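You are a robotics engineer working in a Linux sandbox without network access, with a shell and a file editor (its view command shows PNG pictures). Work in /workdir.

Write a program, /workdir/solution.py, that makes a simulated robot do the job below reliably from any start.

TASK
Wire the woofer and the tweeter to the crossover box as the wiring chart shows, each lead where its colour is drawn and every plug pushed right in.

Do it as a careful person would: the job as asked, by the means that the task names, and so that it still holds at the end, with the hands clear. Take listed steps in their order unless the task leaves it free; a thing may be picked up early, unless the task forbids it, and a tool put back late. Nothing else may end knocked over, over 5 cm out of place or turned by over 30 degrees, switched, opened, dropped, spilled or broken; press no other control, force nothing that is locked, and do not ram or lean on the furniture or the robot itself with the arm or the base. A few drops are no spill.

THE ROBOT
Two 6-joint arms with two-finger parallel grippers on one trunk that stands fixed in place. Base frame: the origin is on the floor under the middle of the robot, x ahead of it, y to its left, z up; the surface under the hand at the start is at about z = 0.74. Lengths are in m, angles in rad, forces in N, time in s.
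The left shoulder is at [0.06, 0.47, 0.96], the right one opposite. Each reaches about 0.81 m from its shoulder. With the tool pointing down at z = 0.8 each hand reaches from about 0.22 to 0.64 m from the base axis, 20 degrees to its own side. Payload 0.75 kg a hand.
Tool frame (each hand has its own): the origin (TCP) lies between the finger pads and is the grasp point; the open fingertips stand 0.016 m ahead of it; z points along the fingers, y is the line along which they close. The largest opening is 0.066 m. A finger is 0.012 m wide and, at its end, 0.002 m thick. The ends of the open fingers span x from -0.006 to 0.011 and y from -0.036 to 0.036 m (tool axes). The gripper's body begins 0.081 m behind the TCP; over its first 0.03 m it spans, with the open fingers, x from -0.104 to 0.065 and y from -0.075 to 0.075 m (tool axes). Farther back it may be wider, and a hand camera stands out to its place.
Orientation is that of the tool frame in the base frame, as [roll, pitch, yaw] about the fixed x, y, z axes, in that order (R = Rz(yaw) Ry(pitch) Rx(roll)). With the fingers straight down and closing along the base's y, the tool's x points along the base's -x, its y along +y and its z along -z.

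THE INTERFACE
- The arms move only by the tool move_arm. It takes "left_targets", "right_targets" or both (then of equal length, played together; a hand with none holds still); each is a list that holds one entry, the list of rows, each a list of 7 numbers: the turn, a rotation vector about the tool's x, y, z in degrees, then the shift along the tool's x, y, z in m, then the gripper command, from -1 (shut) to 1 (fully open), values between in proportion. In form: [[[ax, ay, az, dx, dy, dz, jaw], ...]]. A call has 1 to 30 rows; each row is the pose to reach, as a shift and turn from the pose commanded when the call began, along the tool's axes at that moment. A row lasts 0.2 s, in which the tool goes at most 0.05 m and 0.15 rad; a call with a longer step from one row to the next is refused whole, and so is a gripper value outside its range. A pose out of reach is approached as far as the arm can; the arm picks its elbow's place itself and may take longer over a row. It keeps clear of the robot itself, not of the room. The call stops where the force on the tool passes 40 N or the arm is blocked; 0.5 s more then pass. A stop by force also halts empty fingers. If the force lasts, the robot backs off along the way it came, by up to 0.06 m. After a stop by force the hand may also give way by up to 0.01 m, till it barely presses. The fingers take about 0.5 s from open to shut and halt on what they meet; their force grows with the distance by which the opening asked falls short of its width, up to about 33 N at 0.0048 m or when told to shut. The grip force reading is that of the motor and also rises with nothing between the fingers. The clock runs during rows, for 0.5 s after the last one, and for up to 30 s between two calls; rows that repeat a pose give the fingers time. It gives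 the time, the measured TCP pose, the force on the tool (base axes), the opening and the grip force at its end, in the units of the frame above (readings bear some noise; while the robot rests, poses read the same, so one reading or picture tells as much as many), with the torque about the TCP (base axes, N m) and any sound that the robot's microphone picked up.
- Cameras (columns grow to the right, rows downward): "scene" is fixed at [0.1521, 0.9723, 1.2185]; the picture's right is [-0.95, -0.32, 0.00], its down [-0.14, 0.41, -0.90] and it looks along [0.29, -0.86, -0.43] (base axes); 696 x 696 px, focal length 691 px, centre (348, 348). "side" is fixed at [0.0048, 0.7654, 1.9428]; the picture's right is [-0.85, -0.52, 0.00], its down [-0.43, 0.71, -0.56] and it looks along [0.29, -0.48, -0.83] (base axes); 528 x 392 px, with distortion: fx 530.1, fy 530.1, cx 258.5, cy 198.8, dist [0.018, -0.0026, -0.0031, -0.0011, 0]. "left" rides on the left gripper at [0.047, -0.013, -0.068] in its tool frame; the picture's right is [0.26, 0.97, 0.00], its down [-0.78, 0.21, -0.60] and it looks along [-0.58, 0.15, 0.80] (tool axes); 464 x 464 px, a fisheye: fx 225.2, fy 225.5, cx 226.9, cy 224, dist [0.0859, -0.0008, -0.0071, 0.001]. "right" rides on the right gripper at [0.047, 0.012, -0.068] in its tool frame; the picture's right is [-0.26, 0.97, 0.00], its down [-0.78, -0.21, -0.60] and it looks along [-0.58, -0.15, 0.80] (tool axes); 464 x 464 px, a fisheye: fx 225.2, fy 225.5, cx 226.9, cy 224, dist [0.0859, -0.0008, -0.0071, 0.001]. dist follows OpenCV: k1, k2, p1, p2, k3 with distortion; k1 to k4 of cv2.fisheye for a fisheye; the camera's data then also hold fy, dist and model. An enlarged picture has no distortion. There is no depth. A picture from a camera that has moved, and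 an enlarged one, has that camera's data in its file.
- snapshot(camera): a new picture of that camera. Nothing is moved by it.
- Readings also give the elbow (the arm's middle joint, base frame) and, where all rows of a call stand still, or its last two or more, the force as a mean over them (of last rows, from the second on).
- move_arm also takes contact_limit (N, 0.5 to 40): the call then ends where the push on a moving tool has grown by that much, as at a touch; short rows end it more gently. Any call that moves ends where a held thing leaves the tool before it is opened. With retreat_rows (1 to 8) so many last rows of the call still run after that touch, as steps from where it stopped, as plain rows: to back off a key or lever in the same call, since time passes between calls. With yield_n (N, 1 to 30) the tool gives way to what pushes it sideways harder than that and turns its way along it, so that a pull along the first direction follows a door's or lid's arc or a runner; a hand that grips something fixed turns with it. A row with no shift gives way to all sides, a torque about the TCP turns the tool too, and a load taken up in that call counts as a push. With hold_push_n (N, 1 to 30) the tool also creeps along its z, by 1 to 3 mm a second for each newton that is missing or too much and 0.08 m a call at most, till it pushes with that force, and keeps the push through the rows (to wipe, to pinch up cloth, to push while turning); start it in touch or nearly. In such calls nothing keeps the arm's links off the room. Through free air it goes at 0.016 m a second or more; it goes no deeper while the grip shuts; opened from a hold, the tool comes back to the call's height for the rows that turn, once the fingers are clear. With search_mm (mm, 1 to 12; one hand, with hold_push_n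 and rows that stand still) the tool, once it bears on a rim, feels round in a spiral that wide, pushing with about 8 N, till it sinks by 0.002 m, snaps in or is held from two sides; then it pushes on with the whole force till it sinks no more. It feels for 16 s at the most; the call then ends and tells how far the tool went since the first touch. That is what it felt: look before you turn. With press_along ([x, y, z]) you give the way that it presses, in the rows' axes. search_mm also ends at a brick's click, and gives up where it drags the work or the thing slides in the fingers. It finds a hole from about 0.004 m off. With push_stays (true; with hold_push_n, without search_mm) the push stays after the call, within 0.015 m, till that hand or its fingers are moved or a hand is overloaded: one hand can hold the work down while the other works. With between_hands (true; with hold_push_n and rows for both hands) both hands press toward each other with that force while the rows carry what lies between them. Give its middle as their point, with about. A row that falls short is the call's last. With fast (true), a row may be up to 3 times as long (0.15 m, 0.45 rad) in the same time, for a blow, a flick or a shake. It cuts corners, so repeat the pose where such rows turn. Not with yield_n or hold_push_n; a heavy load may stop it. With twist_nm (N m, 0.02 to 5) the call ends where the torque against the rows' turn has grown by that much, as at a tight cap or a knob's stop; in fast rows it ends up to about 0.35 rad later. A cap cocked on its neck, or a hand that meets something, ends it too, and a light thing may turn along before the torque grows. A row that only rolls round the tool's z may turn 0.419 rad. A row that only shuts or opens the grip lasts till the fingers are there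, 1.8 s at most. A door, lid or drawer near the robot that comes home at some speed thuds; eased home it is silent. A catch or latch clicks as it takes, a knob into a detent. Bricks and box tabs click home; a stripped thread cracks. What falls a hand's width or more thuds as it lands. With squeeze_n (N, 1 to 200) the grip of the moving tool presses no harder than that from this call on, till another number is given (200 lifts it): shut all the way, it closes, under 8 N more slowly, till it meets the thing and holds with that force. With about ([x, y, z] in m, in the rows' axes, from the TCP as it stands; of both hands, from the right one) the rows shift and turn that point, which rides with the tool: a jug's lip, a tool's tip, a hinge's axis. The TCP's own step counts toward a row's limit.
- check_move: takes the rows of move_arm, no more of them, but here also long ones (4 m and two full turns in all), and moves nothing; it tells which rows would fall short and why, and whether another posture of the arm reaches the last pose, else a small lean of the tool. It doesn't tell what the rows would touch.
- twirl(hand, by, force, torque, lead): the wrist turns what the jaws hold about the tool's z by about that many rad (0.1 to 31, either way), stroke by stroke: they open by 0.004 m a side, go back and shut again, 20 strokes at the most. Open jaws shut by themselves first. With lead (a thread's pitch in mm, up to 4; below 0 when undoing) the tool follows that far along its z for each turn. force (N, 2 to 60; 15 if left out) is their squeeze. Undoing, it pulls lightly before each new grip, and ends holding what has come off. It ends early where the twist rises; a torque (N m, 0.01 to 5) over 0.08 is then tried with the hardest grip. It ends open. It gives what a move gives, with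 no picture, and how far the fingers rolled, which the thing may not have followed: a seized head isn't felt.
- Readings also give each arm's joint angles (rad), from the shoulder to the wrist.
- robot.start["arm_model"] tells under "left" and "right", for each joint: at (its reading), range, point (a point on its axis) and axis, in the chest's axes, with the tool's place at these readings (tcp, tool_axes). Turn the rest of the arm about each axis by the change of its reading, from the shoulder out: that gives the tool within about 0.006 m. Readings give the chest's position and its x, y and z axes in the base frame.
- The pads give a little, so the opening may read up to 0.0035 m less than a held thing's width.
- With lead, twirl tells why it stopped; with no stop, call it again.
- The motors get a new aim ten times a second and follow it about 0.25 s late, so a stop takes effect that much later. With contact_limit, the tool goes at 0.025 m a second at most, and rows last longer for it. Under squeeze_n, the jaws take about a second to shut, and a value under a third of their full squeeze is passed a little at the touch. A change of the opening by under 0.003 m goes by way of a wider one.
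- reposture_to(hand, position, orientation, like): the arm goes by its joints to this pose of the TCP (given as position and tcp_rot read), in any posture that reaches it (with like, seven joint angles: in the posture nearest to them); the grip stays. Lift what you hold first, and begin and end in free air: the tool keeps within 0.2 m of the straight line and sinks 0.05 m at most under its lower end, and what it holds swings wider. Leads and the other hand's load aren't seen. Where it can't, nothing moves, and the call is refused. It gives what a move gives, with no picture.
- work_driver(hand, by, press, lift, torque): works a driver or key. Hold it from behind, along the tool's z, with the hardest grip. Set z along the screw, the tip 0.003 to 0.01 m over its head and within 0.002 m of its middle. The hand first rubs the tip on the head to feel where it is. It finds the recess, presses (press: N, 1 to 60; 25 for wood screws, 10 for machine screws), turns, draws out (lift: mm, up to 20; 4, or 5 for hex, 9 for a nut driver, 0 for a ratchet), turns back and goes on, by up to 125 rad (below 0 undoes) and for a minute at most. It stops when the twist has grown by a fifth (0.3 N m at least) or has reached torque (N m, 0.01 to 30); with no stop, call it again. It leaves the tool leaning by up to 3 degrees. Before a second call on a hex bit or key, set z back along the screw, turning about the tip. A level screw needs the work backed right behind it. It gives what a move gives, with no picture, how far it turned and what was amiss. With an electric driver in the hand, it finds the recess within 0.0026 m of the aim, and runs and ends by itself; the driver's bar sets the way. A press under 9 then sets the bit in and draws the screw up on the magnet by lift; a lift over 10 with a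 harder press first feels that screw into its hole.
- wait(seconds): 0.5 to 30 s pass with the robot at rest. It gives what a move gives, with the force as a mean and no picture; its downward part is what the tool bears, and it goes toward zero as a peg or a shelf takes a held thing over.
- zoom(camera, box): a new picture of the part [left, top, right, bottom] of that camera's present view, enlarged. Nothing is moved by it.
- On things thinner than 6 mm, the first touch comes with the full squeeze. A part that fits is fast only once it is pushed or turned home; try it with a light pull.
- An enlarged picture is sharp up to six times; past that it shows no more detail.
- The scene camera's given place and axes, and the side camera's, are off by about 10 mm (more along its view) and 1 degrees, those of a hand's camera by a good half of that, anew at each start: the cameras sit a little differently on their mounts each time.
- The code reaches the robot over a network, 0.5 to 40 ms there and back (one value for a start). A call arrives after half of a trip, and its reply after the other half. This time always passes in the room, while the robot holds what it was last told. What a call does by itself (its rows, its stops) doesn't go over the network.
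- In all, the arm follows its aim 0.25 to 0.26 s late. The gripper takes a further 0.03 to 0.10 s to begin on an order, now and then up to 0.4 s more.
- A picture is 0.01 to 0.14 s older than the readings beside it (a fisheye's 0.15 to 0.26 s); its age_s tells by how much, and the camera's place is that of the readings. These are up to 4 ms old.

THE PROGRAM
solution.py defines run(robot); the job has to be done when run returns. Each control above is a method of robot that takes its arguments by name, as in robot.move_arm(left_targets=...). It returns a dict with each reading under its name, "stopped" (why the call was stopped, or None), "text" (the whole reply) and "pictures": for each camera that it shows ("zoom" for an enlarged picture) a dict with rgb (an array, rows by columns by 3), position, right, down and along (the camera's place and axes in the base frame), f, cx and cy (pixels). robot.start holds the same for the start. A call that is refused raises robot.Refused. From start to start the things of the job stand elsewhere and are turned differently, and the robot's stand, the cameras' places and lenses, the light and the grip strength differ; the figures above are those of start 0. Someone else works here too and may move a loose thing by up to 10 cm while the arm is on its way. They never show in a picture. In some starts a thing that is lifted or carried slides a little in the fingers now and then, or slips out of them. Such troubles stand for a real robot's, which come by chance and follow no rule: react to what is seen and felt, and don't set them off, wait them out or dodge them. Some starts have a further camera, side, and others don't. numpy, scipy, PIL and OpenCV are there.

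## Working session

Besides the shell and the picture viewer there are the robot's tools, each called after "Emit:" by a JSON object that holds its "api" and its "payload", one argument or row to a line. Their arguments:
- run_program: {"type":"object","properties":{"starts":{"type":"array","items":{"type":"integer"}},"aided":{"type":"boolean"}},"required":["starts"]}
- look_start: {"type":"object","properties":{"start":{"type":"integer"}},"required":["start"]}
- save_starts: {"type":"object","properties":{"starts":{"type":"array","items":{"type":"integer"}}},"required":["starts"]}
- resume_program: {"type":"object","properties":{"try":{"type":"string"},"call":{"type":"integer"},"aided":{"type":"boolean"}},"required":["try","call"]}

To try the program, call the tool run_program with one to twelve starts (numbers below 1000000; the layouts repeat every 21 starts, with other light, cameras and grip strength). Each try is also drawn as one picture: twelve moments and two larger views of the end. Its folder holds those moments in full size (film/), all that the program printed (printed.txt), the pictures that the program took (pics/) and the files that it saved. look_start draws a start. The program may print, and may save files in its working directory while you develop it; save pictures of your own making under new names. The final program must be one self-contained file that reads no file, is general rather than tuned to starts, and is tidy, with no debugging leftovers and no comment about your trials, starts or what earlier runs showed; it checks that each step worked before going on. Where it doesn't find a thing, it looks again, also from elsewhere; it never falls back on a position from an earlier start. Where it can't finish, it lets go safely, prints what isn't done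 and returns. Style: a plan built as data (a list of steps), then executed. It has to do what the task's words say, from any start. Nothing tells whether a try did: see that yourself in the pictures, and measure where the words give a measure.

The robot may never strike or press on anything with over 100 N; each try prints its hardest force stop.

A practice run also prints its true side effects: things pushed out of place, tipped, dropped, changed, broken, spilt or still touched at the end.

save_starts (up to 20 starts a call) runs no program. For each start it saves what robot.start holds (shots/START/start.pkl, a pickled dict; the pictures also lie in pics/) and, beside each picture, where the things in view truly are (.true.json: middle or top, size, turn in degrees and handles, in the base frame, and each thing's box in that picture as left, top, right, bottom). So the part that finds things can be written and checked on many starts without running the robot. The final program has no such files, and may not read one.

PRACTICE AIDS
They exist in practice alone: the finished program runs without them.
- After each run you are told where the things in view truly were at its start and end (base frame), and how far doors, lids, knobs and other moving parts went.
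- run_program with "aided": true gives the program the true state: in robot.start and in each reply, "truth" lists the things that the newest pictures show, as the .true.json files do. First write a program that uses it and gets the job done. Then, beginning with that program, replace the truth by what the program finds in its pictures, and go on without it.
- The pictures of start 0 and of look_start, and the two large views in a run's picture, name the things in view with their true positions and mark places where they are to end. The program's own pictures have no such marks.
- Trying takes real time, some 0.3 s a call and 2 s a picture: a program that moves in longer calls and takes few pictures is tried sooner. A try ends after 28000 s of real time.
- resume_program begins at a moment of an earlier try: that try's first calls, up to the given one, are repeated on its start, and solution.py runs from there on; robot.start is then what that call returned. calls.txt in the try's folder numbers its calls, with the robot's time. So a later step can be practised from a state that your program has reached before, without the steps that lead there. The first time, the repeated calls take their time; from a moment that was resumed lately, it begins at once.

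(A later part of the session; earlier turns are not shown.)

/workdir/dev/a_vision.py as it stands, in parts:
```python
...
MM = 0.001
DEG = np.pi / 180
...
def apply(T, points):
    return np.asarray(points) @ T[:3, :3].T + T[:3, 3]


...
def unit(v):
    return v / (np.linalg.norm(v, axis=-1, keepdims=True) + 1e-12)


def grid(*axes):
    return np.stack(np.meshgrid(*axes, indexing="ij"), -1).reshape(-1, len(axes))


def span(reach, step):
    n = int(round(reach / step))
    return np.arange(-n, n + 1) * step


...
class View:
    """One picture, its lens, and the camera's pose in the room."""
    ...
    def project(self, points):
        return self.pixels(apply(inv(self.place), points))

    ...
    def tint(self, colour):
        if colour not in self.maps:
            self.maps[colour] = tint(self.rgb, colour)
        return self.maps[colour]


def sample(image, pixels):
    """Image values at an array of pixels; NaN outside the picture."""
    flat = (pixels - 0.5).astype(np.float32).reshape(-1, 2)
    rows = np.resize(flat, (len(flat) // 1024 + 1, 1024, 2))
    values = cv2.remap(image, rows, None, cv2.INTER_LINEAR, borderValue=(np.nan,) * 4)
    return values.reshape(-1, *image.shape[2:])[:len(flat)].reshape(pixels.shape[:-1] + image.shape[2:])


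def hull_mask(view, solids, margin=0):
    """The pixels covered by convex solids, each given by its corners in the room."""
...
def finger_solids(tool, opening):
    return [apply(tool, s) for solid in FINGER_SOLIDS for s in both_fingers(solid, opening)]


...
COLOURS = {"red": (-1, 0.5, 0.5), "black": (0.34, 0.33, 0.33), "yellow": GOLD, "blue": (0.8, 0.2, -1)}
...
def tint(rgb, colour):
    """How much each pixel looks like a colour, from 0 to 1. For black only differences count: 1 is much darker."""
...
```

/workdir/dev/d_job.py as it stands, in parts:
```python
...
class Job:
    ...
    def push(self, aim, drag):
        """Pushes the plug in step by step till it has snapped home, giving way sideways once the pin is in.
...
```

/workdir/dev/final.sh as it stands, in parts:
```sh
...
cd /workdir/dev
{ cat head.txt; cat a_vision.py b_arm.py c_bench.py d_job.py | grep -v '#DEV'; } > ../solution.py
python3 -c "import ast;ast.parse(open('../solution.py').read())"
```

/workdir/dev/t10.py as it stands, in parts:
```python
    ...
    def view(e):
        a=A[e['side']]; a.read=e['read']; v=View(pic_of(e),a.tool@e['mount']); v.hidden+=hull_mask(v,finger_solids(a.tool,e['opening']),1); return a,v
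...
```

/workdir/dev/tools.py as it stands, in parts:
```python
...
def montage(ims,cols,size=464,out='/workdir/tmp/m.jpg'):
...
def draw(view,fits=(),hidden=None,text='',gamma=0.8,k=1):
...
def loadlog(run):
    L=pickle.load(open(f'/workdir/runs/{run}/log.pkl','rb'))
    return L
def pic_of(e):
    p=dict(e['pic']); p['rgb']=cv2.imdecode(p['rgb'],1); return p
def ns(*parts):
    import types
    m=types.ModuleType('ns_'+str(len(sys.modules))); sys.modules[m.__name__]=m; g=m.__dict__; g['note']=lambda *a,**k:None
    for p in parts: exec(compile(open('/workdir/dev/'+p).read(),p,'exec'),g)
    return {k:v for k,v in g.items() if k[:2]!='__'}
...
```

View /workdir/tmp/m1.jpg

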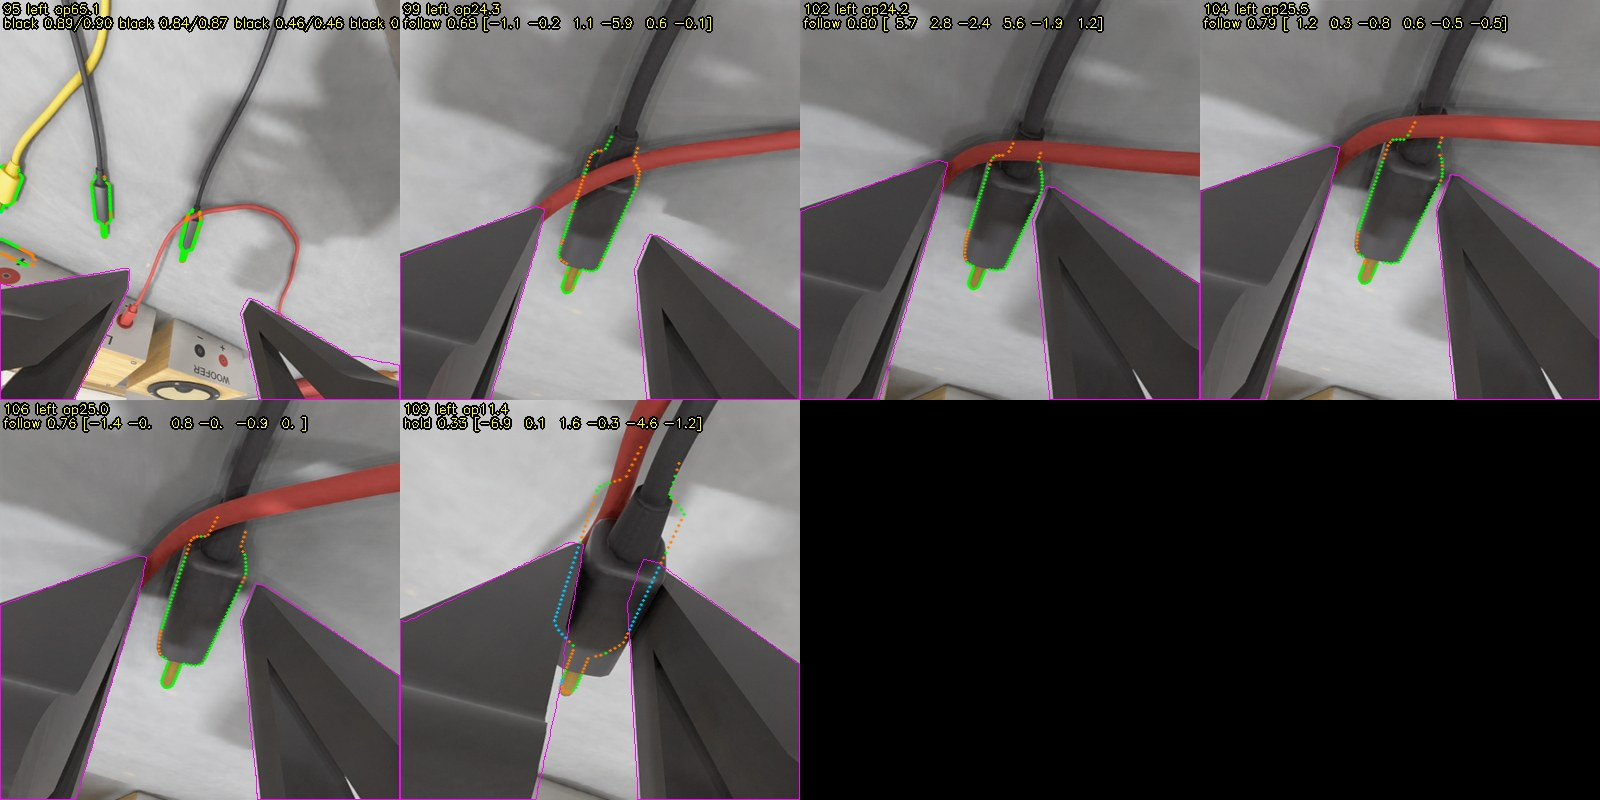

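View /workdir/tmp/m.jpg

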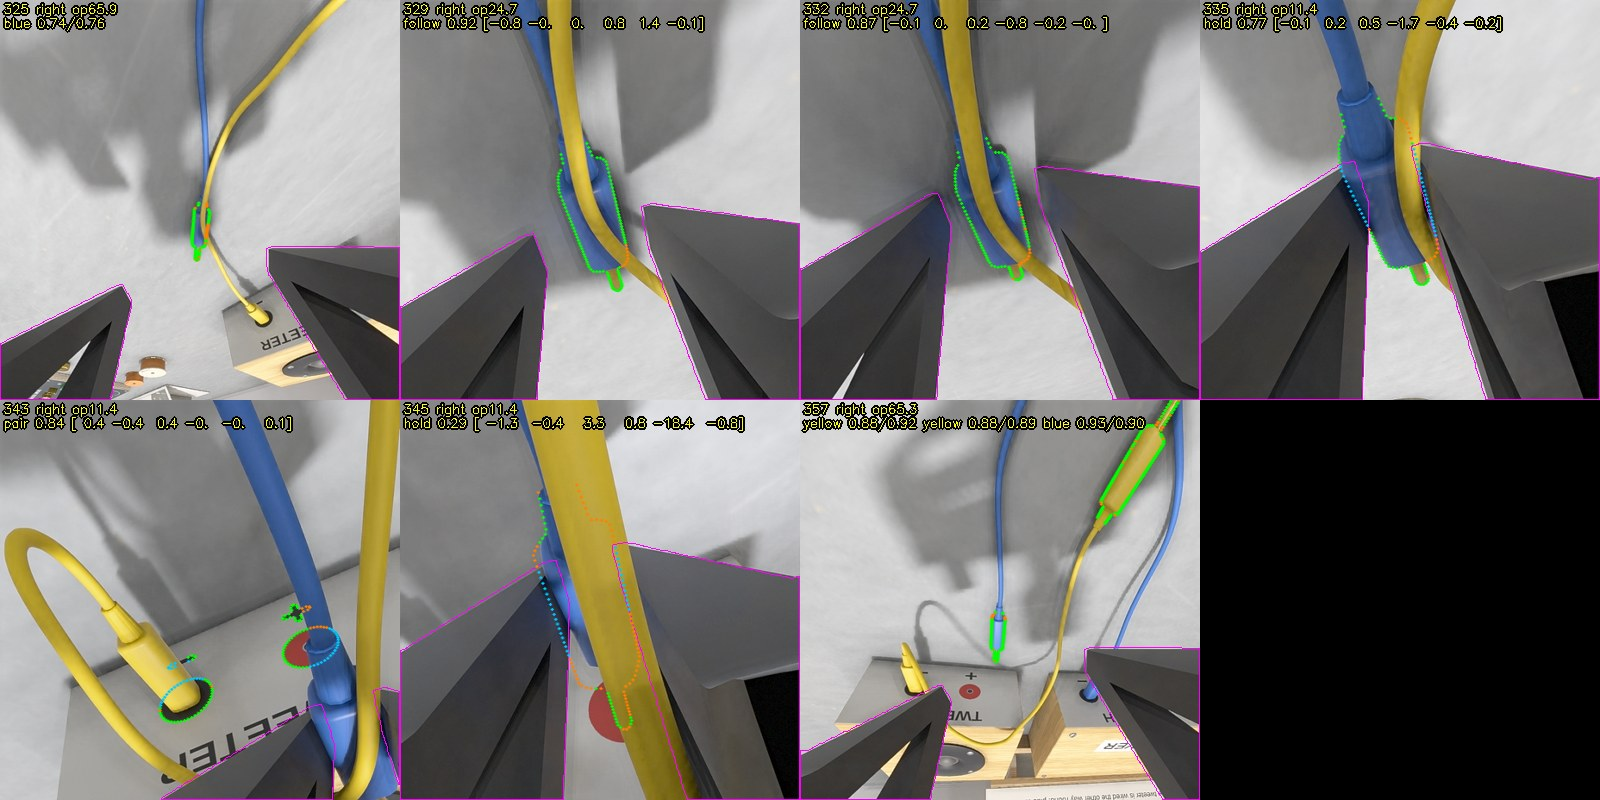

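```bash
cd /workdir/dev; python3 - <<'E'
import sys; sys.path.insert(0,'/workdir/dev')
from tools import *
L=loadlog('029_start1010')
c=[e['call'] for e in L if e['kind']=='plugs' and e['call']>390]
print(c)
os.system('cd /workdir/dev; python3 show.py 029_start1010 '+','.join(map(str,c[:5]+c[-3:]))+' 4 420; cp /workdir/tmp/m.jpg /workdir/tmp/m1.jpg')
E
python3 tl.py 029_start1010 690 770 | cut -c1-170 | grep -v "gap\|a look" | head; python3 tl.py 029_start1021 | cut -c1-170 | grep -v "a look" | sed -n 5,60p
```

```text
8 pictures
[396, 426, 428, 431, 452, 475, 480, 501, 522, 543, 566, 581, 604, 627, 630, 636, 651, 674, 693, 718]
691 t=1141 the yellow plug in HIGH +
    693 hold right cost 0.00 lean 0 pitch 3 skew 0 op 25 at [428. -67.] 110
    702 lay [381. -67. 795.] -> [468. -37.]
    711 tug 4.5 [-8.1 -8.7 -0.1]
    718 hold left cost 0.49 lean -0 pitch 31 skew -12 op 25 at [452. -36.] -3
    737 pair 2  0.69 [-0.4  0.2  0.  -0.1 -0.   0. ]
    740-753 run->[-2.8 -0.  -0.2] push n=10 end [17.5 -0.2 -0.2] F [-12.   2.   1.] minFx -12 owed 4.7
768 t=1263 the hands clear
t 1266.9
37 t=77 the black plug in woofer -
    39 hold left cost 0.09 lean -0 pitch 16 skew 0 op 25 at [394. 115.] 32
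    61-75 run->[-2.2 -0.6 -0.3] push n=11 end [17.8  0.  -0.2] F [-14.   0.   2.] minFx -14 owed 7.5
    80 gap 1  0.88 [ 0.   0.2  0.   0.7 -0.1  0.3]
80 t=134 the red plug in LOW +
    82 hold left cost 0.09 lean -0 pitch 16 skew 0 op 25 at [393. 218.] 15
    104-119 run->[-1.9 -0.2  0.6] push n=12 end [17.2  0.1 -0.1] F [-15.   2.   2.] minFx -15 owed 10.9
    124 gap 2  0.98 [-0.2  0.1  0.   0.1  0.   0. ]
124 t=187 the black plug in LOW -
    128 hold left cost 1.20 lean -10 pitch 16 skew 24 op 25 at [471.  52.] -3
    135 follow  black 0.67 [ 3.5  0.2  3.1  1.6 14.3  1.7]
    137 follow  black 0.67 [ 4.2  0.8 -1.1 -0.8  0.1  1.7]
    140 follow  black 0.66 [-0.5 -1.1  1.8  2.6  0.2 -2.9]
    151 hold  black 0.68 [-4.2  0.4 -0.7  0.   6.9  0.5]
    152-159 run->[-2.2 -0.1  0.9] push n=4 end [-0.  -1.4 -1.5] F [-3. -3. -6.] minFx -5 owed 7.9
    166-187 run->[-2.8 -1.1  1.3] push n=18 end [ 25.6  -5.4 -15.1] F [-6. -0. -0.] minFx -7 owed 16.6
    192 gap 3  0.41 [-13.1  -1.5   0.1   4.6   0.2   6.4]
    195-201 run->[15.4 -0.7  0.5] push n=3 end [25.6 -0.4  1.4] F [-1.  1. -0.] minFx -1 owed -1.0
    206 gap 3  0.39 [-12.4   0.6  -0.   16.1  -0.   -0. ]
    209-216 run->[16.  -0.5 -0.1] push n=4 end [25.4 -1.2  0.3] F [-1.  0.  1.] minFx -1 owed 0.8
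    221 gap 3  0.40 [-12.    0.    0.   10.8  -0.2  -0.7]
    221 TROUBLE the black plug in LOW -: the black plug is not right in the socket LOW -
223 t=319 the black plug in LOW -
    225 gap 3  0.40 [-16.2   0.1   0.   -3.5   0.    1.4]
    228-237 run->[16.6 -0.8 -0.3] push n=6 end [25.4  0.9 -2.6] F [-14.   4.   3.] minFx -14 owed 6.0
    242 gap 3  0.38 [-13.1   0.6  -0.   -9.2   0.2   0.7]
    245-252 run->[15.7 -1.   0.1] push n=4 end [25.   3.  -1.5] F [-6.  4.  3.] minFx -6 owed 1.5
    257 gap 3  0.40 [-12.2   2.   -0.1   6.1   0.1   2.7]
    257 TROUBLE the black plug in LOW -: the black plug is not right in the socket LOW -
259 t=363 the black plug in LOW -
    261 gap 3  0.35 [-14.6   0.1   0.   11.8  -0.2  -0.6]
    264-271 run->[14.9  0.9 -1.3] push n=4 end [26.3 -0.7  0.7] F [-2.  1.  1.] minFx -2 owed 0.5
    276 gap 3  0.42 [-12.7   0.4   0.    8.4  -0.    1.2]
    279-286 run->[15.9  0.6 -0. ] push n=4 end [25.3 -1.7  1.5] F [-3.  1.  2.] minFx -3 owed 0.9
    291 gap 3  0.40 [-11.7   0.6  -0.  -10.5  -0.1   1. ]
    291 TROUBLE the black plug in LOW -: the black plug is not right in the socket LOW -
293 t=404 the black plug in LOW -
    295 gap 3  0.48 [-11.2   1.   -0.   -8.5  -0.    3.9]
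    298-305 run->[16.1  0.8 -0.7] push n=4 end [25.   1.4 -2.5] F [-6.  4.  3.] minFx -6 owed 1.2
    310 gap 3  0.39 [-10.5   2.1  -0.    3.9   0.    3.1]
    313-320 run->[15.9  0.2 -1.1] push n=4 end [25.7 -1.8  1.4] F [-2.  1.  0.] minFx -2 owed 0.5
    325 gap 3  0.40 [-12.2   0.3  -0.   -0.7  -0.    0.8]
    325 TROUBLE the black plug in LOW -: the black plug is not right in the socket LOW -
327 t=446 the red plug in woofer +
    329 hold left cost 0.09 lean -0 pitch 16 skew 0 op 25 at [380. 288.] 62
    350-364 run->[-1.8  0.2  0.4] push n=11 end [17.1 -0.1  0.1] F [-15.   2.   2.] minFx -15 owed 8.6
    369 gap 0  0.97 [-0.1 -0.1  0.  -0.1 -0.   0. ]
369 t=498 the blue plug in tweeter +
    372 hold right cost 0.09 lean 0 pitch 16 skew 0 op 25 at [ 364. -157.] 9
    393-407 run->[-2.4 -0.2 -0.3] push n=11 end [17.7  0.5  0. ] F [-15.  -3.   1.] minFx -15 owed 7.4
    412 gap 6  0.98 [ 0.1  0.  -0.  -0.6 -0.  -0.5]
412 t=550 the yellow plug in HIGH +
    417 hold left cost 0.54 lean -20 pitch 21 skew 0 op 25 at [409. 119.] 41
    424 follow  yellow 0.35 [-2.1 -4.7  0.4 -0.4 -1.6  3.8]
    424 TROUBLE the yellow plug in HIGH +: the yellow plug is not where it lay
426 t=581 the yellow plug in HIGH +
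```

View /workdir/tmp/m1.jpg

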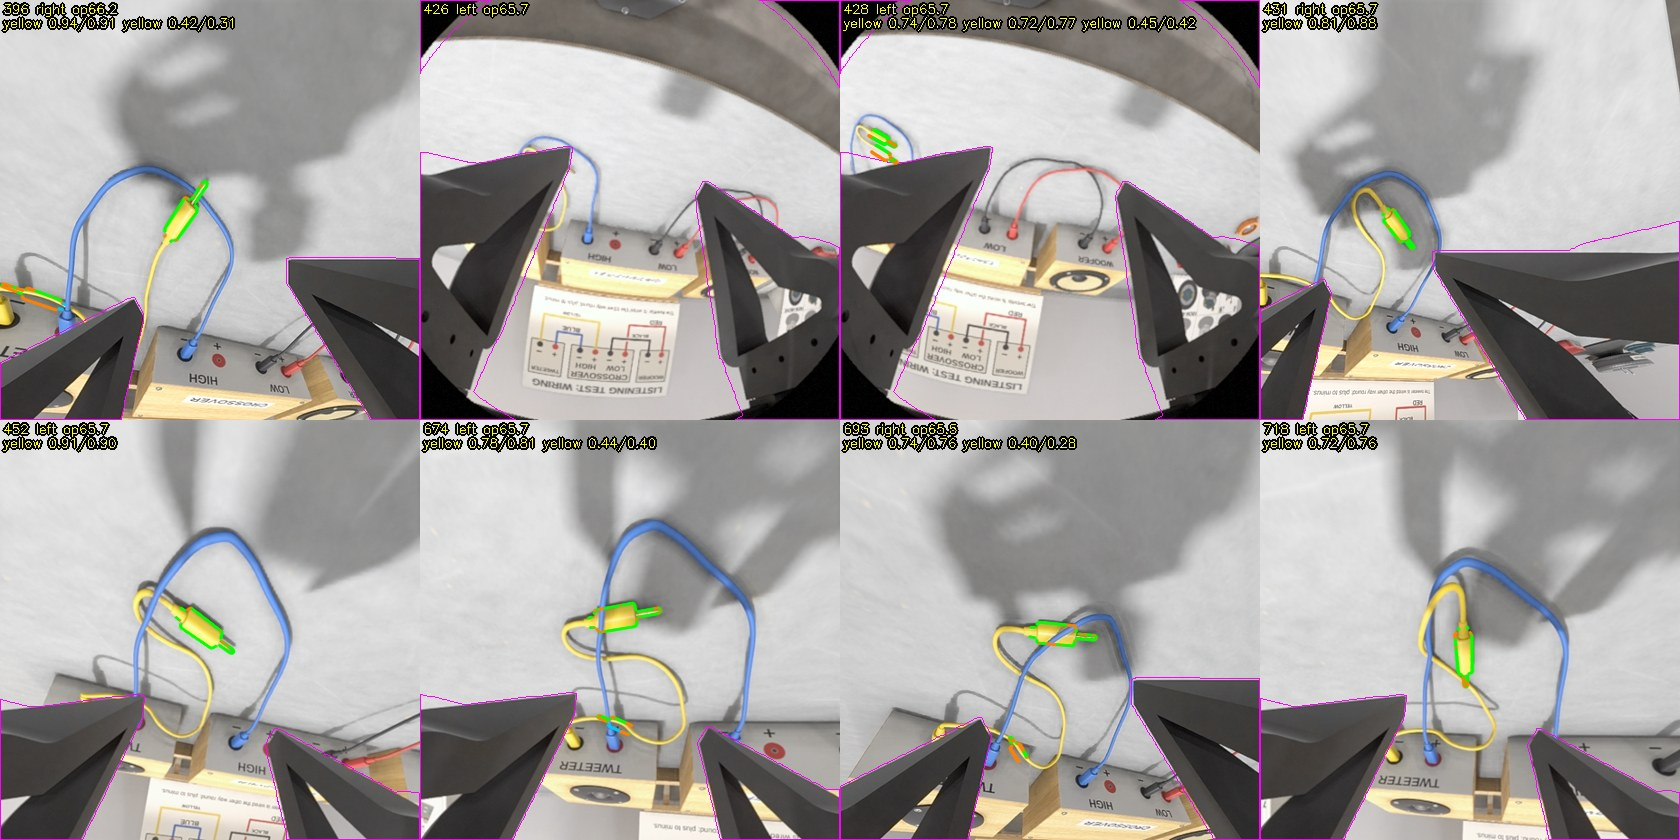

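```bash
cd /workdir/dev; python3 show.py 029_start1021 128,132,135,137,140,143,151,165,192,206,295,417 4 400; python3 tl.py 029_start1021 143 192 full | cut -c1-120; python3 tl.py 029_start1021 426 | cut -c1-150 | grep -v "a look" | grep -v "gap [0124567]"| head -40
```

```text
12 pictures
    143 hold  black 0.79 [ 1.8  0.4  4.6  0.1  6.6 -1.3]
    144 tug 0.0 [-0.7  1.6 -2.8]
    145 tug 0.0 [-0.8  0.8 -3.1]
    146 tug 0.0 [ 3.9 -5.6 -1.3]
    147 tug 0.0 [ 3.  -4.9 -2.9]
    149 pair 1  0.96 [ 0.1 -0.6 -0.2 -0.1  0.  -0.2]
    151 hold  black 0.68 [-4.2  0.4 -0.7  0.   6.9  0.5]
      152 run [-14.5  -0.6   0.4] [ 0.9 -0.1  1.5] 0
      153 run [-8.9  0.3  1. ] [-2.9  3.9  2.3] 0
      154 run [-5.  -0.9  1.2] [-2.7  3.8  1.7] 0
      155 run [-2.2 -0.1  0.9] [-2.2  3.2  2.1] 0
      156 push [-0.8 -0.1 -1. ] [-0.6  0.  -0.1] 1.1
      157 push [-0.4 -0.3 -1.7] [-1.  -2.  -3.9] 3.3
      158 push [ 0.1 -1.5 -1.6] [-5.2  0.9 -1.2] 5.3
      159 push [-0.  -1.4 -1.5] [-3.  -2.8 -6.1] 7.9
    163 pair 1  0.92 [ 0.  -0.  -0.3 -0.  -0.  -0. ]
    165 hold  black 0.71 [11.   0.3 -2.1 -0.6  3.5  0.1]
      166 run [-13.2  -0.8   3.2] [ 0.8 -0.9  1.6] 0
      167 run [-9.7  0.4 -0.2] [-2.   3.1  2. ] 0
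      168 run [-3.8 -0.1  1.9] [-2.4  4.3  1.5] 0
      169 run [-2.8 -1.1  1.3] [-2.7  3.6  2. ] 0
      170 push [-0.1  0.1  0.1] [-0.4 -0.1 -0. ] -0.2
      171 push [ 2.1 -0.3  2.2] [-0.2  0.7  0.1] 0.1
      172 push [ 5.4 -0.9  2.7] [ 0.9 -2.   0.3] -0.7
      173 push [ 6.6 -1.8  3.4] [-0.4  0.3 -0.1] 0.6
      174 push [ 8.9 -1.7  3.1] [-0.1  0.1 -0. ] 0.8
      175 push [10.8 -3.   2.7] [-0.7  0.7 -0. ] 1.3
      176 push [11.7 -2.3  1.8] [-3.2  1.7  1. ] 2.9
      177 push [12.5 -3.2  0.5] [-6.1 -0.2 -0.2] 4.7
      178 push [12.5 -3.7 -0.4] [-6.8  1.5  0.8] 7.2
      179 push [13.9 -4.3 -2.7] [-7.2  2.7 -0.8] 8.2
      180 push [14.8 -3.6 -4.6] [-7.4 -1.3 -0.7] 9.9
      181 push [16.4 -3.2 -6.4] [-7.2 -1.3 -0.9] 10.8
      182 push [17.9 -3.6 -8.6] [-6.6 -2.  -1.4] 11.7
      183 push [18.9 -4.2 -9.9] [-6.3 -0.4 -1.4] 13.2
      184 push [ 21.4  -4.3 -11.9] [-5.5 -0.8 -0.4] 13.3
      185 push [ 22.3  -4.9 -13.1] [-5.6 -0.7 -0.2] 14.8
      186 push [ 24.1  -5.1 -13.9] [-6.4  0.6 -0.1] 15.6
      187 push [ 25.6  -5.4 -15.1] [-6.  -0.3 -0.4] 16.6
    192 pair 1  0.94 [-0.2 -0.1  0.  -0.   0.  -0.1]
    192 gap 3  0.41 [-13.1  -1.5   0.1   4.6   0.2   6.4]
t 866.7
426 t=581 the yellow plug in HIGH +
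    428 hold left cost 0.00 lean 0 pitch 3 skew 0 op 25 at [414. 115.] 39
    435 follow  yellow 0.57 [-1.5 -7.5  1.2  0.4 -3.8 -6.8]
    444 TROUBLE the yellow plug in HIGH +: the fingers do not get round the yellow plug
446 t=608 the yellow plug in HIGH +
    448 hold left cost 0.54 lean -20 pitch 21 skew 0 op 25 at [422.  93.] 26
    468-483 run->[-2.  -1.1 -0.6] push n=12 end [17.9 -0.6  0.1] F [-14.   3.   2.] minFx -14 owed 10.1
488 t=657 the yellow plug in tweeter -
    491 hold right cost 0.09 lean 0 pitch 16 skew 0 op 25 at [455. -97.] -12
    513-527 run->[-1.5 -0.   0.4] push n=11 end [17.6  0.2 -0.2] F [-15.  -1.   4.] minFx -15 owed 8.4
532 t=712 the blue plug in HIGH -
    536 hold right cost 0.15 lean 10 pitch 16 skew 0 op 25 at [ 421. -133.] 21
    556-571 run->[-2.2 -0.4 -0.4] push n=12 end [18.2  0.  -0.1] F [-14.  -1.   4.] minFx -14 owed 9.6
    583 gap 3  0.25 [-1.6 -0.3  0.   4.6  0.3  1.8]
585 t=783 the black plug in woofer -
585 t=783 the red plug in LOW +
585 t=783 the black plug in LOW -
    589 hold left cost 0.16 lean -10 pitch 16 skew 0 op 25 at [480.  61.] 7
    607-621 run->[-1.9 -0.2  0.9] push n=11 end [17.8  0.2 -0.2] F [-13.   2.   2.] minFx -13 owed 7.8
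    626 gap 3  0.81 [-0.1  0.4  0.  -3.5 -0.   0.7]
626 t=838 the red plug in woofer +
626 t=838 the blue plug in tweeter +
626 t=838 the yellow plug in HIGH +
626 t=838 the yellow plug in tweeter -
626 t=838 the blue plug in HIGH -
    634 gap 3  0.89 [ 0.1  0.2 -0.  21.4  0.   0.6]
636 t=863 the hands clear
t 866.7
```

View /workdir/tmp/m.jpg

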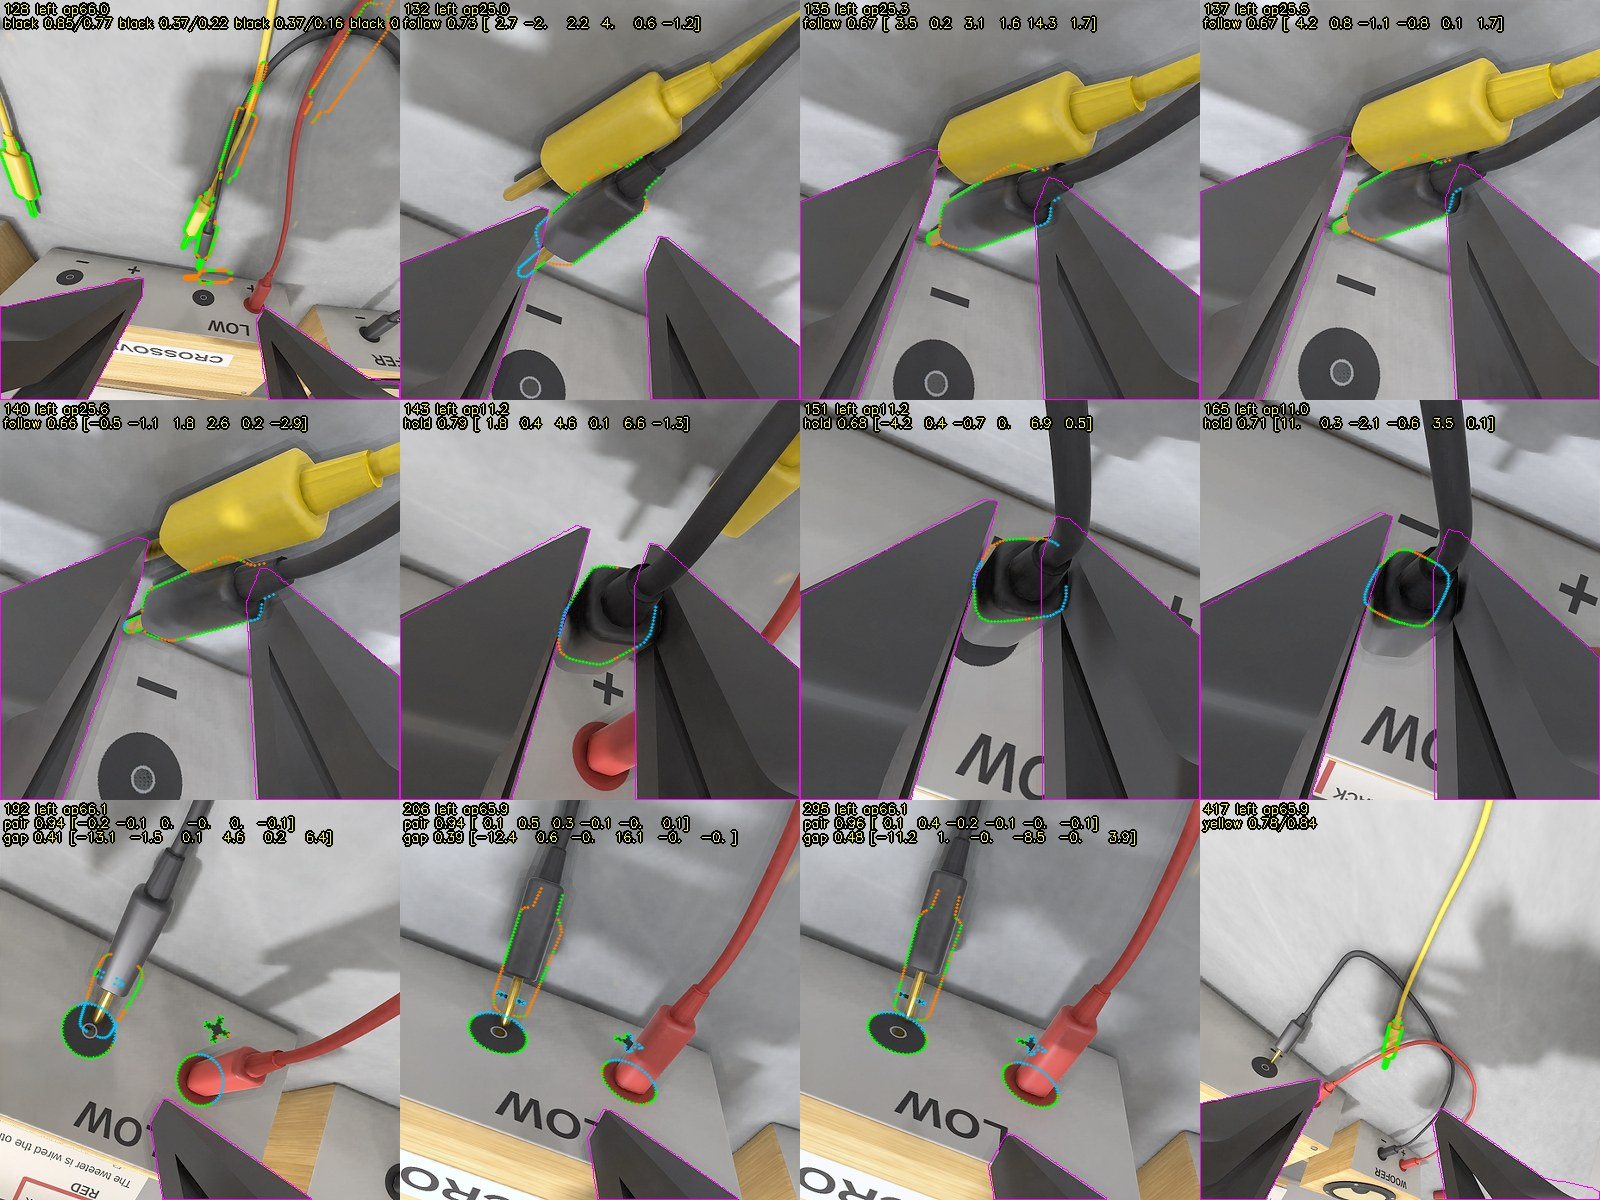

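```bash
cd /workdir/dev; cat > t48.py <<'E'
"""hold views: pin seen, other leads on the barrel; pushes: wandering"""
from tools import *
g=ns('a_vision.py','b_arm.py','c_bench.py'); globals().update(g)
def view_of(e):
    v=View(pic_of(e),e['tool']@e['mount']); v.hidden+=hull_mask(v,finger_solids(e['tool'],e['opening']),1); return v
rows=[];W=[]
for run in sorted(sum((glob.glob('/workdir/runs/'+p+'_*') for p in sys.argv[1:]),[])):
    name=os.path.basename(run); L=loadlog(name); push=[]; first=True
    for e in L:
        if e['kind']=='look': look=e
        if e['kind']=='hold': first=True
        if e['kind']=='step' and e['what']=='push': push.append(e['tip'])
        elif e['kind'] in('fit',) and push:
            P=np.array(push)*1000; W.append((np.abs(P[:,1]).max(),P[:,2].max(),P[:,2].min(),P[-1,0],name,e['call'])); push=[]
        if e['kind']=='fit' and e['what']=='hold':
            T,pts,good,seen=e['fits'][0]; pin=pts[:,0]>0.0165
            v=view_of(look); c=e['colour']
            pts=apply(T,grid(span(12*MM,2*MM),span(6*MM,MM),[6*MM])); px=v.project(pts); ok=sample(v.hidden,px)<0.5
            sh={o:float(np.mean(np.nan_to_num(sample(v.tint(o),px))[ok]>(1.5 if o=='black' else 0.7))) for o in COLOURS if o!=c}
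            h=e['held']; pitch=np.arctan2(h[2,0],-h[0,0])/DEG
            ang=np.arccos(abs(unit(T[:3,3]-v.place[:3,3])@T[:3,0]))/DEG
            rows.append(dict(name=name,call=e['call'],c=c,first=first,pitch=pitch,ang=ang,pin=int((good&pin).sum()),share=e['share'],other=max(sh.values()),who=max(sh,key=sh.get),im=draw(v,[],text=f"{name} {e['call']} {max(sh.values()):.2f}") if max(sh.values())>0.08 else None)); first=False
pickle.dump((rows,W),open('/workdir/tmp/holds.pkl','wb'))
print(len(rows))
print('fewest pin points'); 
for r in sorted(rows,key=lambda r:r['pin'])[:22]: print(r['name'],r['call'],r['c'],r['first'],round(r['pitch']),round(r['ang']),r['pin'],round(r['share'],2))
print('end-on'); 
for r in sorted(rows,key=lambda r:r['ang'])[:10]: print(r['name'],r['call'],r['c'],r['first'],round(r['pitch']),round(r['ang']),r['pin'],round(r['share'],2))
print('others',np.percentile([r['other'] for r in rows],[50,90,95,98,99]))
top=sorted(rows,key=lambda r:-r['other'])[:24]
for r in top: print(r['name'],r['call'],r['c'],r['who'],round(r['other'],2),round(r['share'],2))
montage([r['im'] for r in top if r['im'] is not None],6,270)
print('wander'); 
for w in sorted(W,key=lambda w:-max(w[0],w[1],-w[2]))[:14]: print(np.round(w[:4],1),w[4:])
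print(len(W))
E
python3 t48.py 020 021 022 026 027 028 029
```

```text
1058
fewest pin points
020_start107 259 yellow True 39 22 0 0.85
020_start107 264 yellow False 38 23 0 0.94
020_start108 58 red True 17 44 0 1.0
020_start108 63 red False 16 44 0 1.0
020_start108 95 red True 22 39 0 1.0
020_start108 100 red False 21 40 0 1.0
020_start108 153 black True 17 44 0 1.0
020_start108 158 black False 17 44 0 1.0
020_start108 171 black False 16 45 0 1.0
020_start108 204 black True 17 46 0 1.0
020_start108 209 black False 17 45 0 1.0
020_start108 223 black False 16 46 0 1.0
020_start108 256 yellow True 17 46 0 1.0
020_start108 261 yellow False 16 47 0 1.0
020_start108 296 blue True 17 45 0 1.0
020_start108 301 blue False 17 46 0 1.0
020_start108 333 blue True 17 46 0 1.0
020_start108 338 blue False 16 46 0 1.0
020_start108 369 yellow True 16 47 0 0.76
020_start108 374 yellow False 15 47 0 0.94
021_start123 61 black True 15 48 0 1.0
021_start123 71 black False 15 49 0 1.0
end-on
029_start1021 165 black False 49 7 0 0.71
029_start1021 151 black False 46 9 0 0.68
029_start1021 143 black True 39 15 0 0.79
020_start107 259 yellow True 39 22 0 0.85
020_start107 264 yellow False 38 23 0 0.94
027_start132 405 blue False 39 23 4 0.95
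027_start132 395 blue True 39 23 4 0.95
029_start1014 308 blue False 37 24 6 1.0
029_start1014 298 blue True 37 24 6 1.0
026_start128 300 blue True 36 25 6 0.98
others [0.   0.06 0.08 0.15 0.3 ]
029_start1010 345 blue yellow 0.69 0.29
020_start104 173 red black 0.45 0.89
028_start204 541 blue yellow 0.43 0.56
029_start1002 201 red black 0.42 0.77
028_start204 528 blue yellow 0.41 0.56
027_start139 279 red black 0.41 0.92
029_start1002 480 blue yellow 0.38 0.85
028_start204 518 blue yellow 0.36 0.78
029_start1010 335 blue yellow 0.35 0.77
029_start1002 191 red black 0.33 0.89
026_start133 271 yellow blue 0.31 0.95
020_start49 278 yellow blue 0.29 0.83
028_start139 99 red black 0.25 0.84
027_start139 149 red black 0.25 0.78
027_start139 128 red black 0.24 0.87
027_start139 159 red black 0.24 0.92
026_start131 194 red black 0.23 0.62
029_start1010 304 blue black 0.22 1.0
028_start139 423 yellow black 0.21 1.0
028_start212 390 blue black 0.16 1.0
029_start1014 308 blue black 0.15 1.0
026_start130 297 blue black 0.15 1.0
021_start123 114 red black 0.15 1.0
028_start204 97 red black 0.14 1.0
wander
[  5.4   3.4 -15.1  25.6] ('029_start1021', 192)
[10.7  3.8 -2.5 29.5] ('027_start126', 120)
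[ 1.2 -0.2 -8.5 29.1] ('027_start145', 432)
[ 8.1  2.1 -1.1 32. ] ('027_start139', 182)
[ 1.6  0.1 -7.7 26. ] ('026_start128', 270)
[ 2.3  0.6 -6.9 20.4] ('020_start108', 125)
[ 6.8  2.6 -0.8 30.5] ('026_start142', 270)
[ 1.   1.2 -6.1 18. ] ('026_start130', 362)
[ 0.4 -0.  -5.8 18.2] ('026_start134', 83)
[ 1.   0.5 -5.1 18.3] ('029_start1010', 91)
[ 0.9  0.4 -4.3 22.9] ('026_start138', 278)
[ 0.4 -0.3 -3.7 25.3] ('027_start139', 629)
[ 0.3  0.2 -3.6 21.5] ('026_start128', 91)
[ 3.3  1.2 -1.   3.3] ('027_start127', 313)
516
```

View /workdir/tmp/m.jpg

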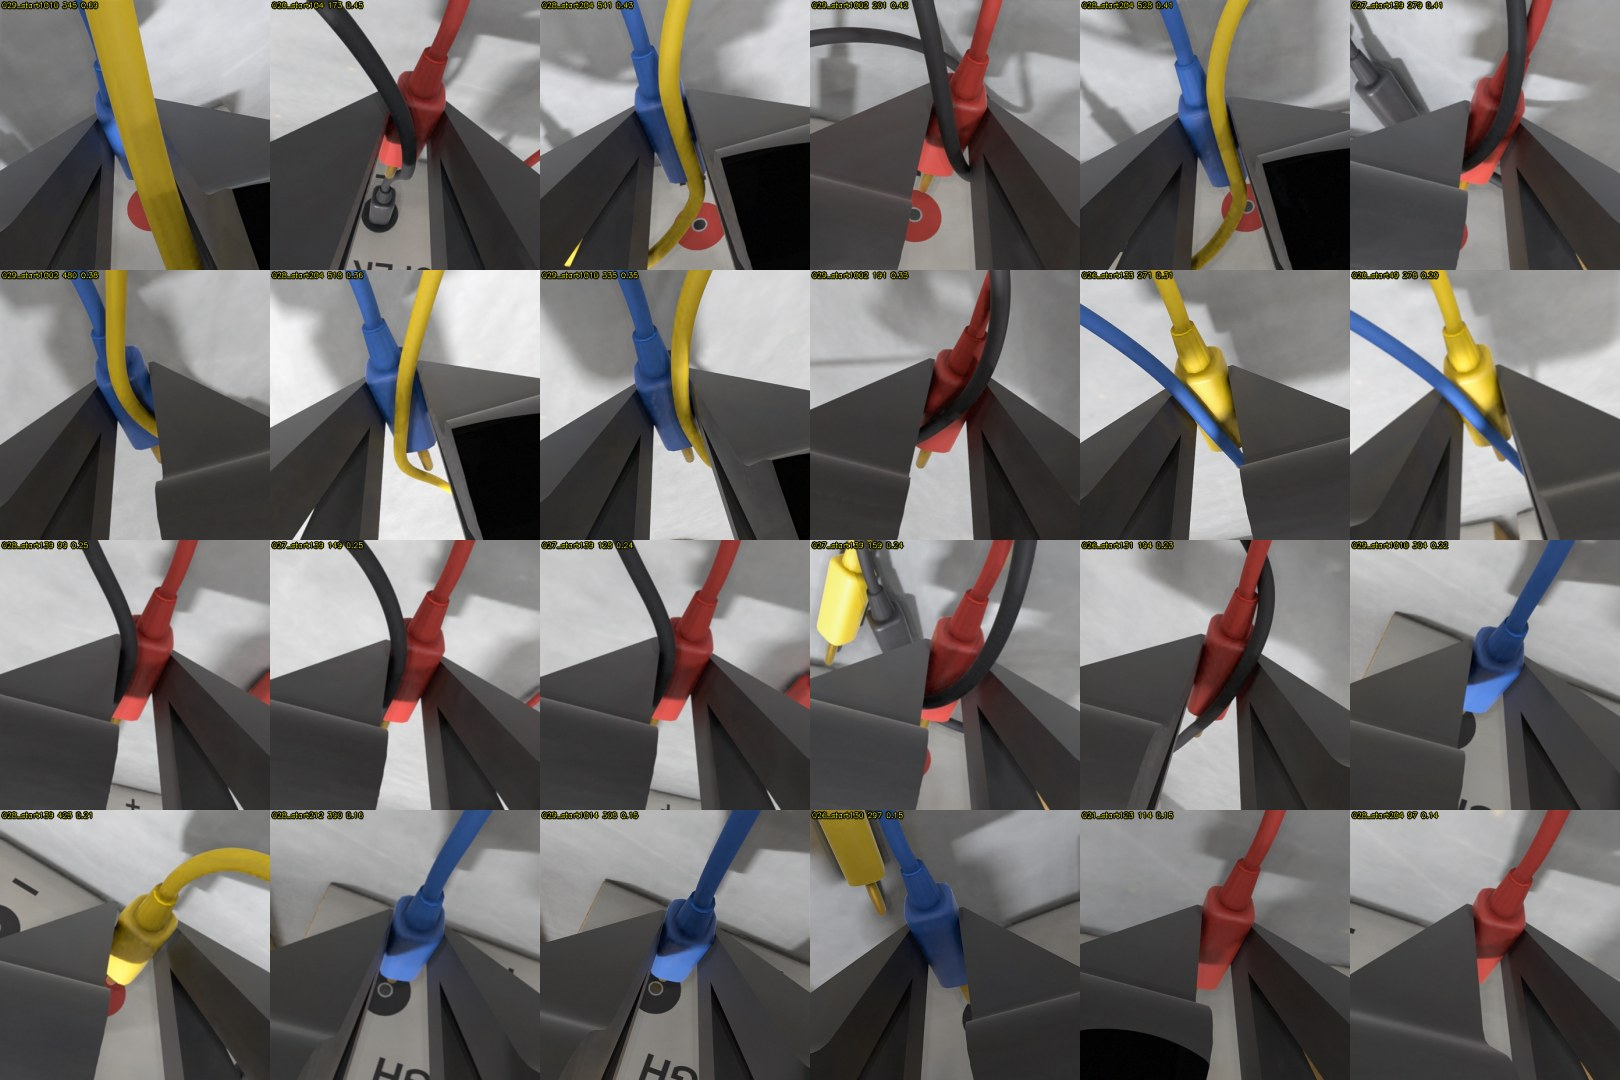

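```bash
cd /workdir/dev; cat > t49.py <<'E'
"""other leads on the barrel"""
from tools import *
g=ns('a_vision.py','b_arm.py','c_bench.py'); globals().update(g)
def view_of(e):
    v=View(pic_of(e),e['tool']@e['mount']); v.hidden+=hull_mask(v,finger_solids(e['tool'],e['opening']),1); return v
def other_leads(view, colour, dark=1.5):
    floors = dict.fromkeys(COLOURS, 0.7) | {"black": dark}
    leads = np.any([view.tint(other) > floors[other] for other in COLOURS if other != colour], 0) & (view.hidden < 0.5)
    return cv2.morphologyEx(leads.astype(np.uint8), cv2.MORPH_OPEN, cv2.getStructuringElement(cv2.MORPH_ELLIPSE,(K,K)))
rows=[]
for run in sorted(sum((glob.glob('/workdir/runs/'+p+'_*') for p in sys.argv[1:]),[])):
    name=os.path.basename(run); L=loadlog(name)
    for e in L:
        if e['kind']=='look': look=e
        if e['kind']=='fit' and e['what']=='hold':
            T=e['fits'][0][0]; v=view_of(look); c=e['colour']; sc=[]
            scale=v.focal[0]/np.linalg.norm(T[:3,3]-v.place[:3,3])*MM
            for K,wid in ((5,4),(int(2*scale)|1,4),(int(2*scale)|1,6),(int(2.6*scale)|1,5)):
                m=other_leads(v,c).astype(np.float32)
                px=v.project(apply(T,grid(span(12*MM,MM),span(wid*MM,MM),[6*MM]))).reshape(25,-1,2)
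                sc.append(float(np.mean(np.nan_to_num(sample(m,px)).max(1)>0.5)))
            rows.append((sc,name,e['call'],c,scale,v.rgb.shape,draw(v,[],m,text=f"{name} {e['call']} {sc[1]:.2f}") if max(sc)>0.05 else None))
print(len(rows),np.percentile([r[4] for r in rows],[0,50,100]),rows[0][5])
top=sorted(rows,key=lambda r:-r[0][1]-0.1*max(r[0]))[:36]
for r in top: print(r[1],r[2],r[3],np.round(r[0],2))
montage([r[6] for r in top[12:36] if r[6] is not None],6,270)
E
python3 t49.py 017 018 020 021 022 026 027 028 029
```

```text
1451 [5.66 6.25 6.66] (464, 464, 3)
020_start104 173 red [1. 1. 1. 1.]
028_start204 518 blue [1. 1. 1. 1.]
028_start204 528 blue [1. 1. 1. 1.]
028_start204 541 blue [1. 1. 1. 1.]
029_start1010 335 blue [1. 1. 1. 1.]
029_start1010 345 blue [1. 1. 1. 1.]
029_start1002 201 red [0.84 0.84 0.96 0.88]
020_start49 278 yellow [0.92 0.84 0.84 0.8 ]
018_start49 276 yellow [0.84 0.76 0.76 0.72]
029_start1002 191 red [0.84 0.76 0.76 0.72]
029_start1002 480 blue [0.8  0.76 0.76 0.72]
026_start133 271 yellow [0.8  0.72 0.72 0.68]
026_start131 194 red [0.72 0.64 0.64 0.64]
027_start139 279 red [0.64 0.6  0.8  0.64]
027_start139 149 red [0.48 0.48 0.48 0.48]
027_start139 128 red [0.44 0.44 0.44 0.44]
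028_start139 99 red [0.44 0.44 0.44 0.44]
026_start130 297 blue [0.4  0.4  0.4  0.36]
018_start48 285 blue [0.36 0.36 0.8  0.56]
027_start139 159 red [0.4  0.36 0.44 0.36]
028_start139 423 yellow [0.72 0.24 0.36 0.2 ]
020_start49 358 blue [0.32 0.2  0.2  0.16]
017_start51 363 blue [0.36 0.16 0.16 0.  ]
029_start1010 304 blue [0.2  0.12 0.52 0.16]
017_start27 333 blue [0.28 0.12 0.48 0.28]
017_start38 263 blue [0.2  0.12 0.36 0.  ]
018_start46 291 blue [0.12 0.04 0.12 0.  ]
026_start128 300 blue [0.   0.   0.48 0.4 ]
022_start111 433 blue [0.12 0.   0.44 0.32]
026_start128 245 yellow [0.   0.   0.44 0.12]
026_start128 310 blue [0.08 0.   0.44 0.4 ]
026_start128 324 blue [0.04 0.   0.44 0.2 ]
026_start128 366 blue [0.   0.   0.44 0.36]
026_start130 399 blue [0.   0.   0.44 0.2 ]
027_start132 405 blue [0.   0.   0.44 0.32]
017_start50 260 blue [0.   0.   0.4  0.32]
```

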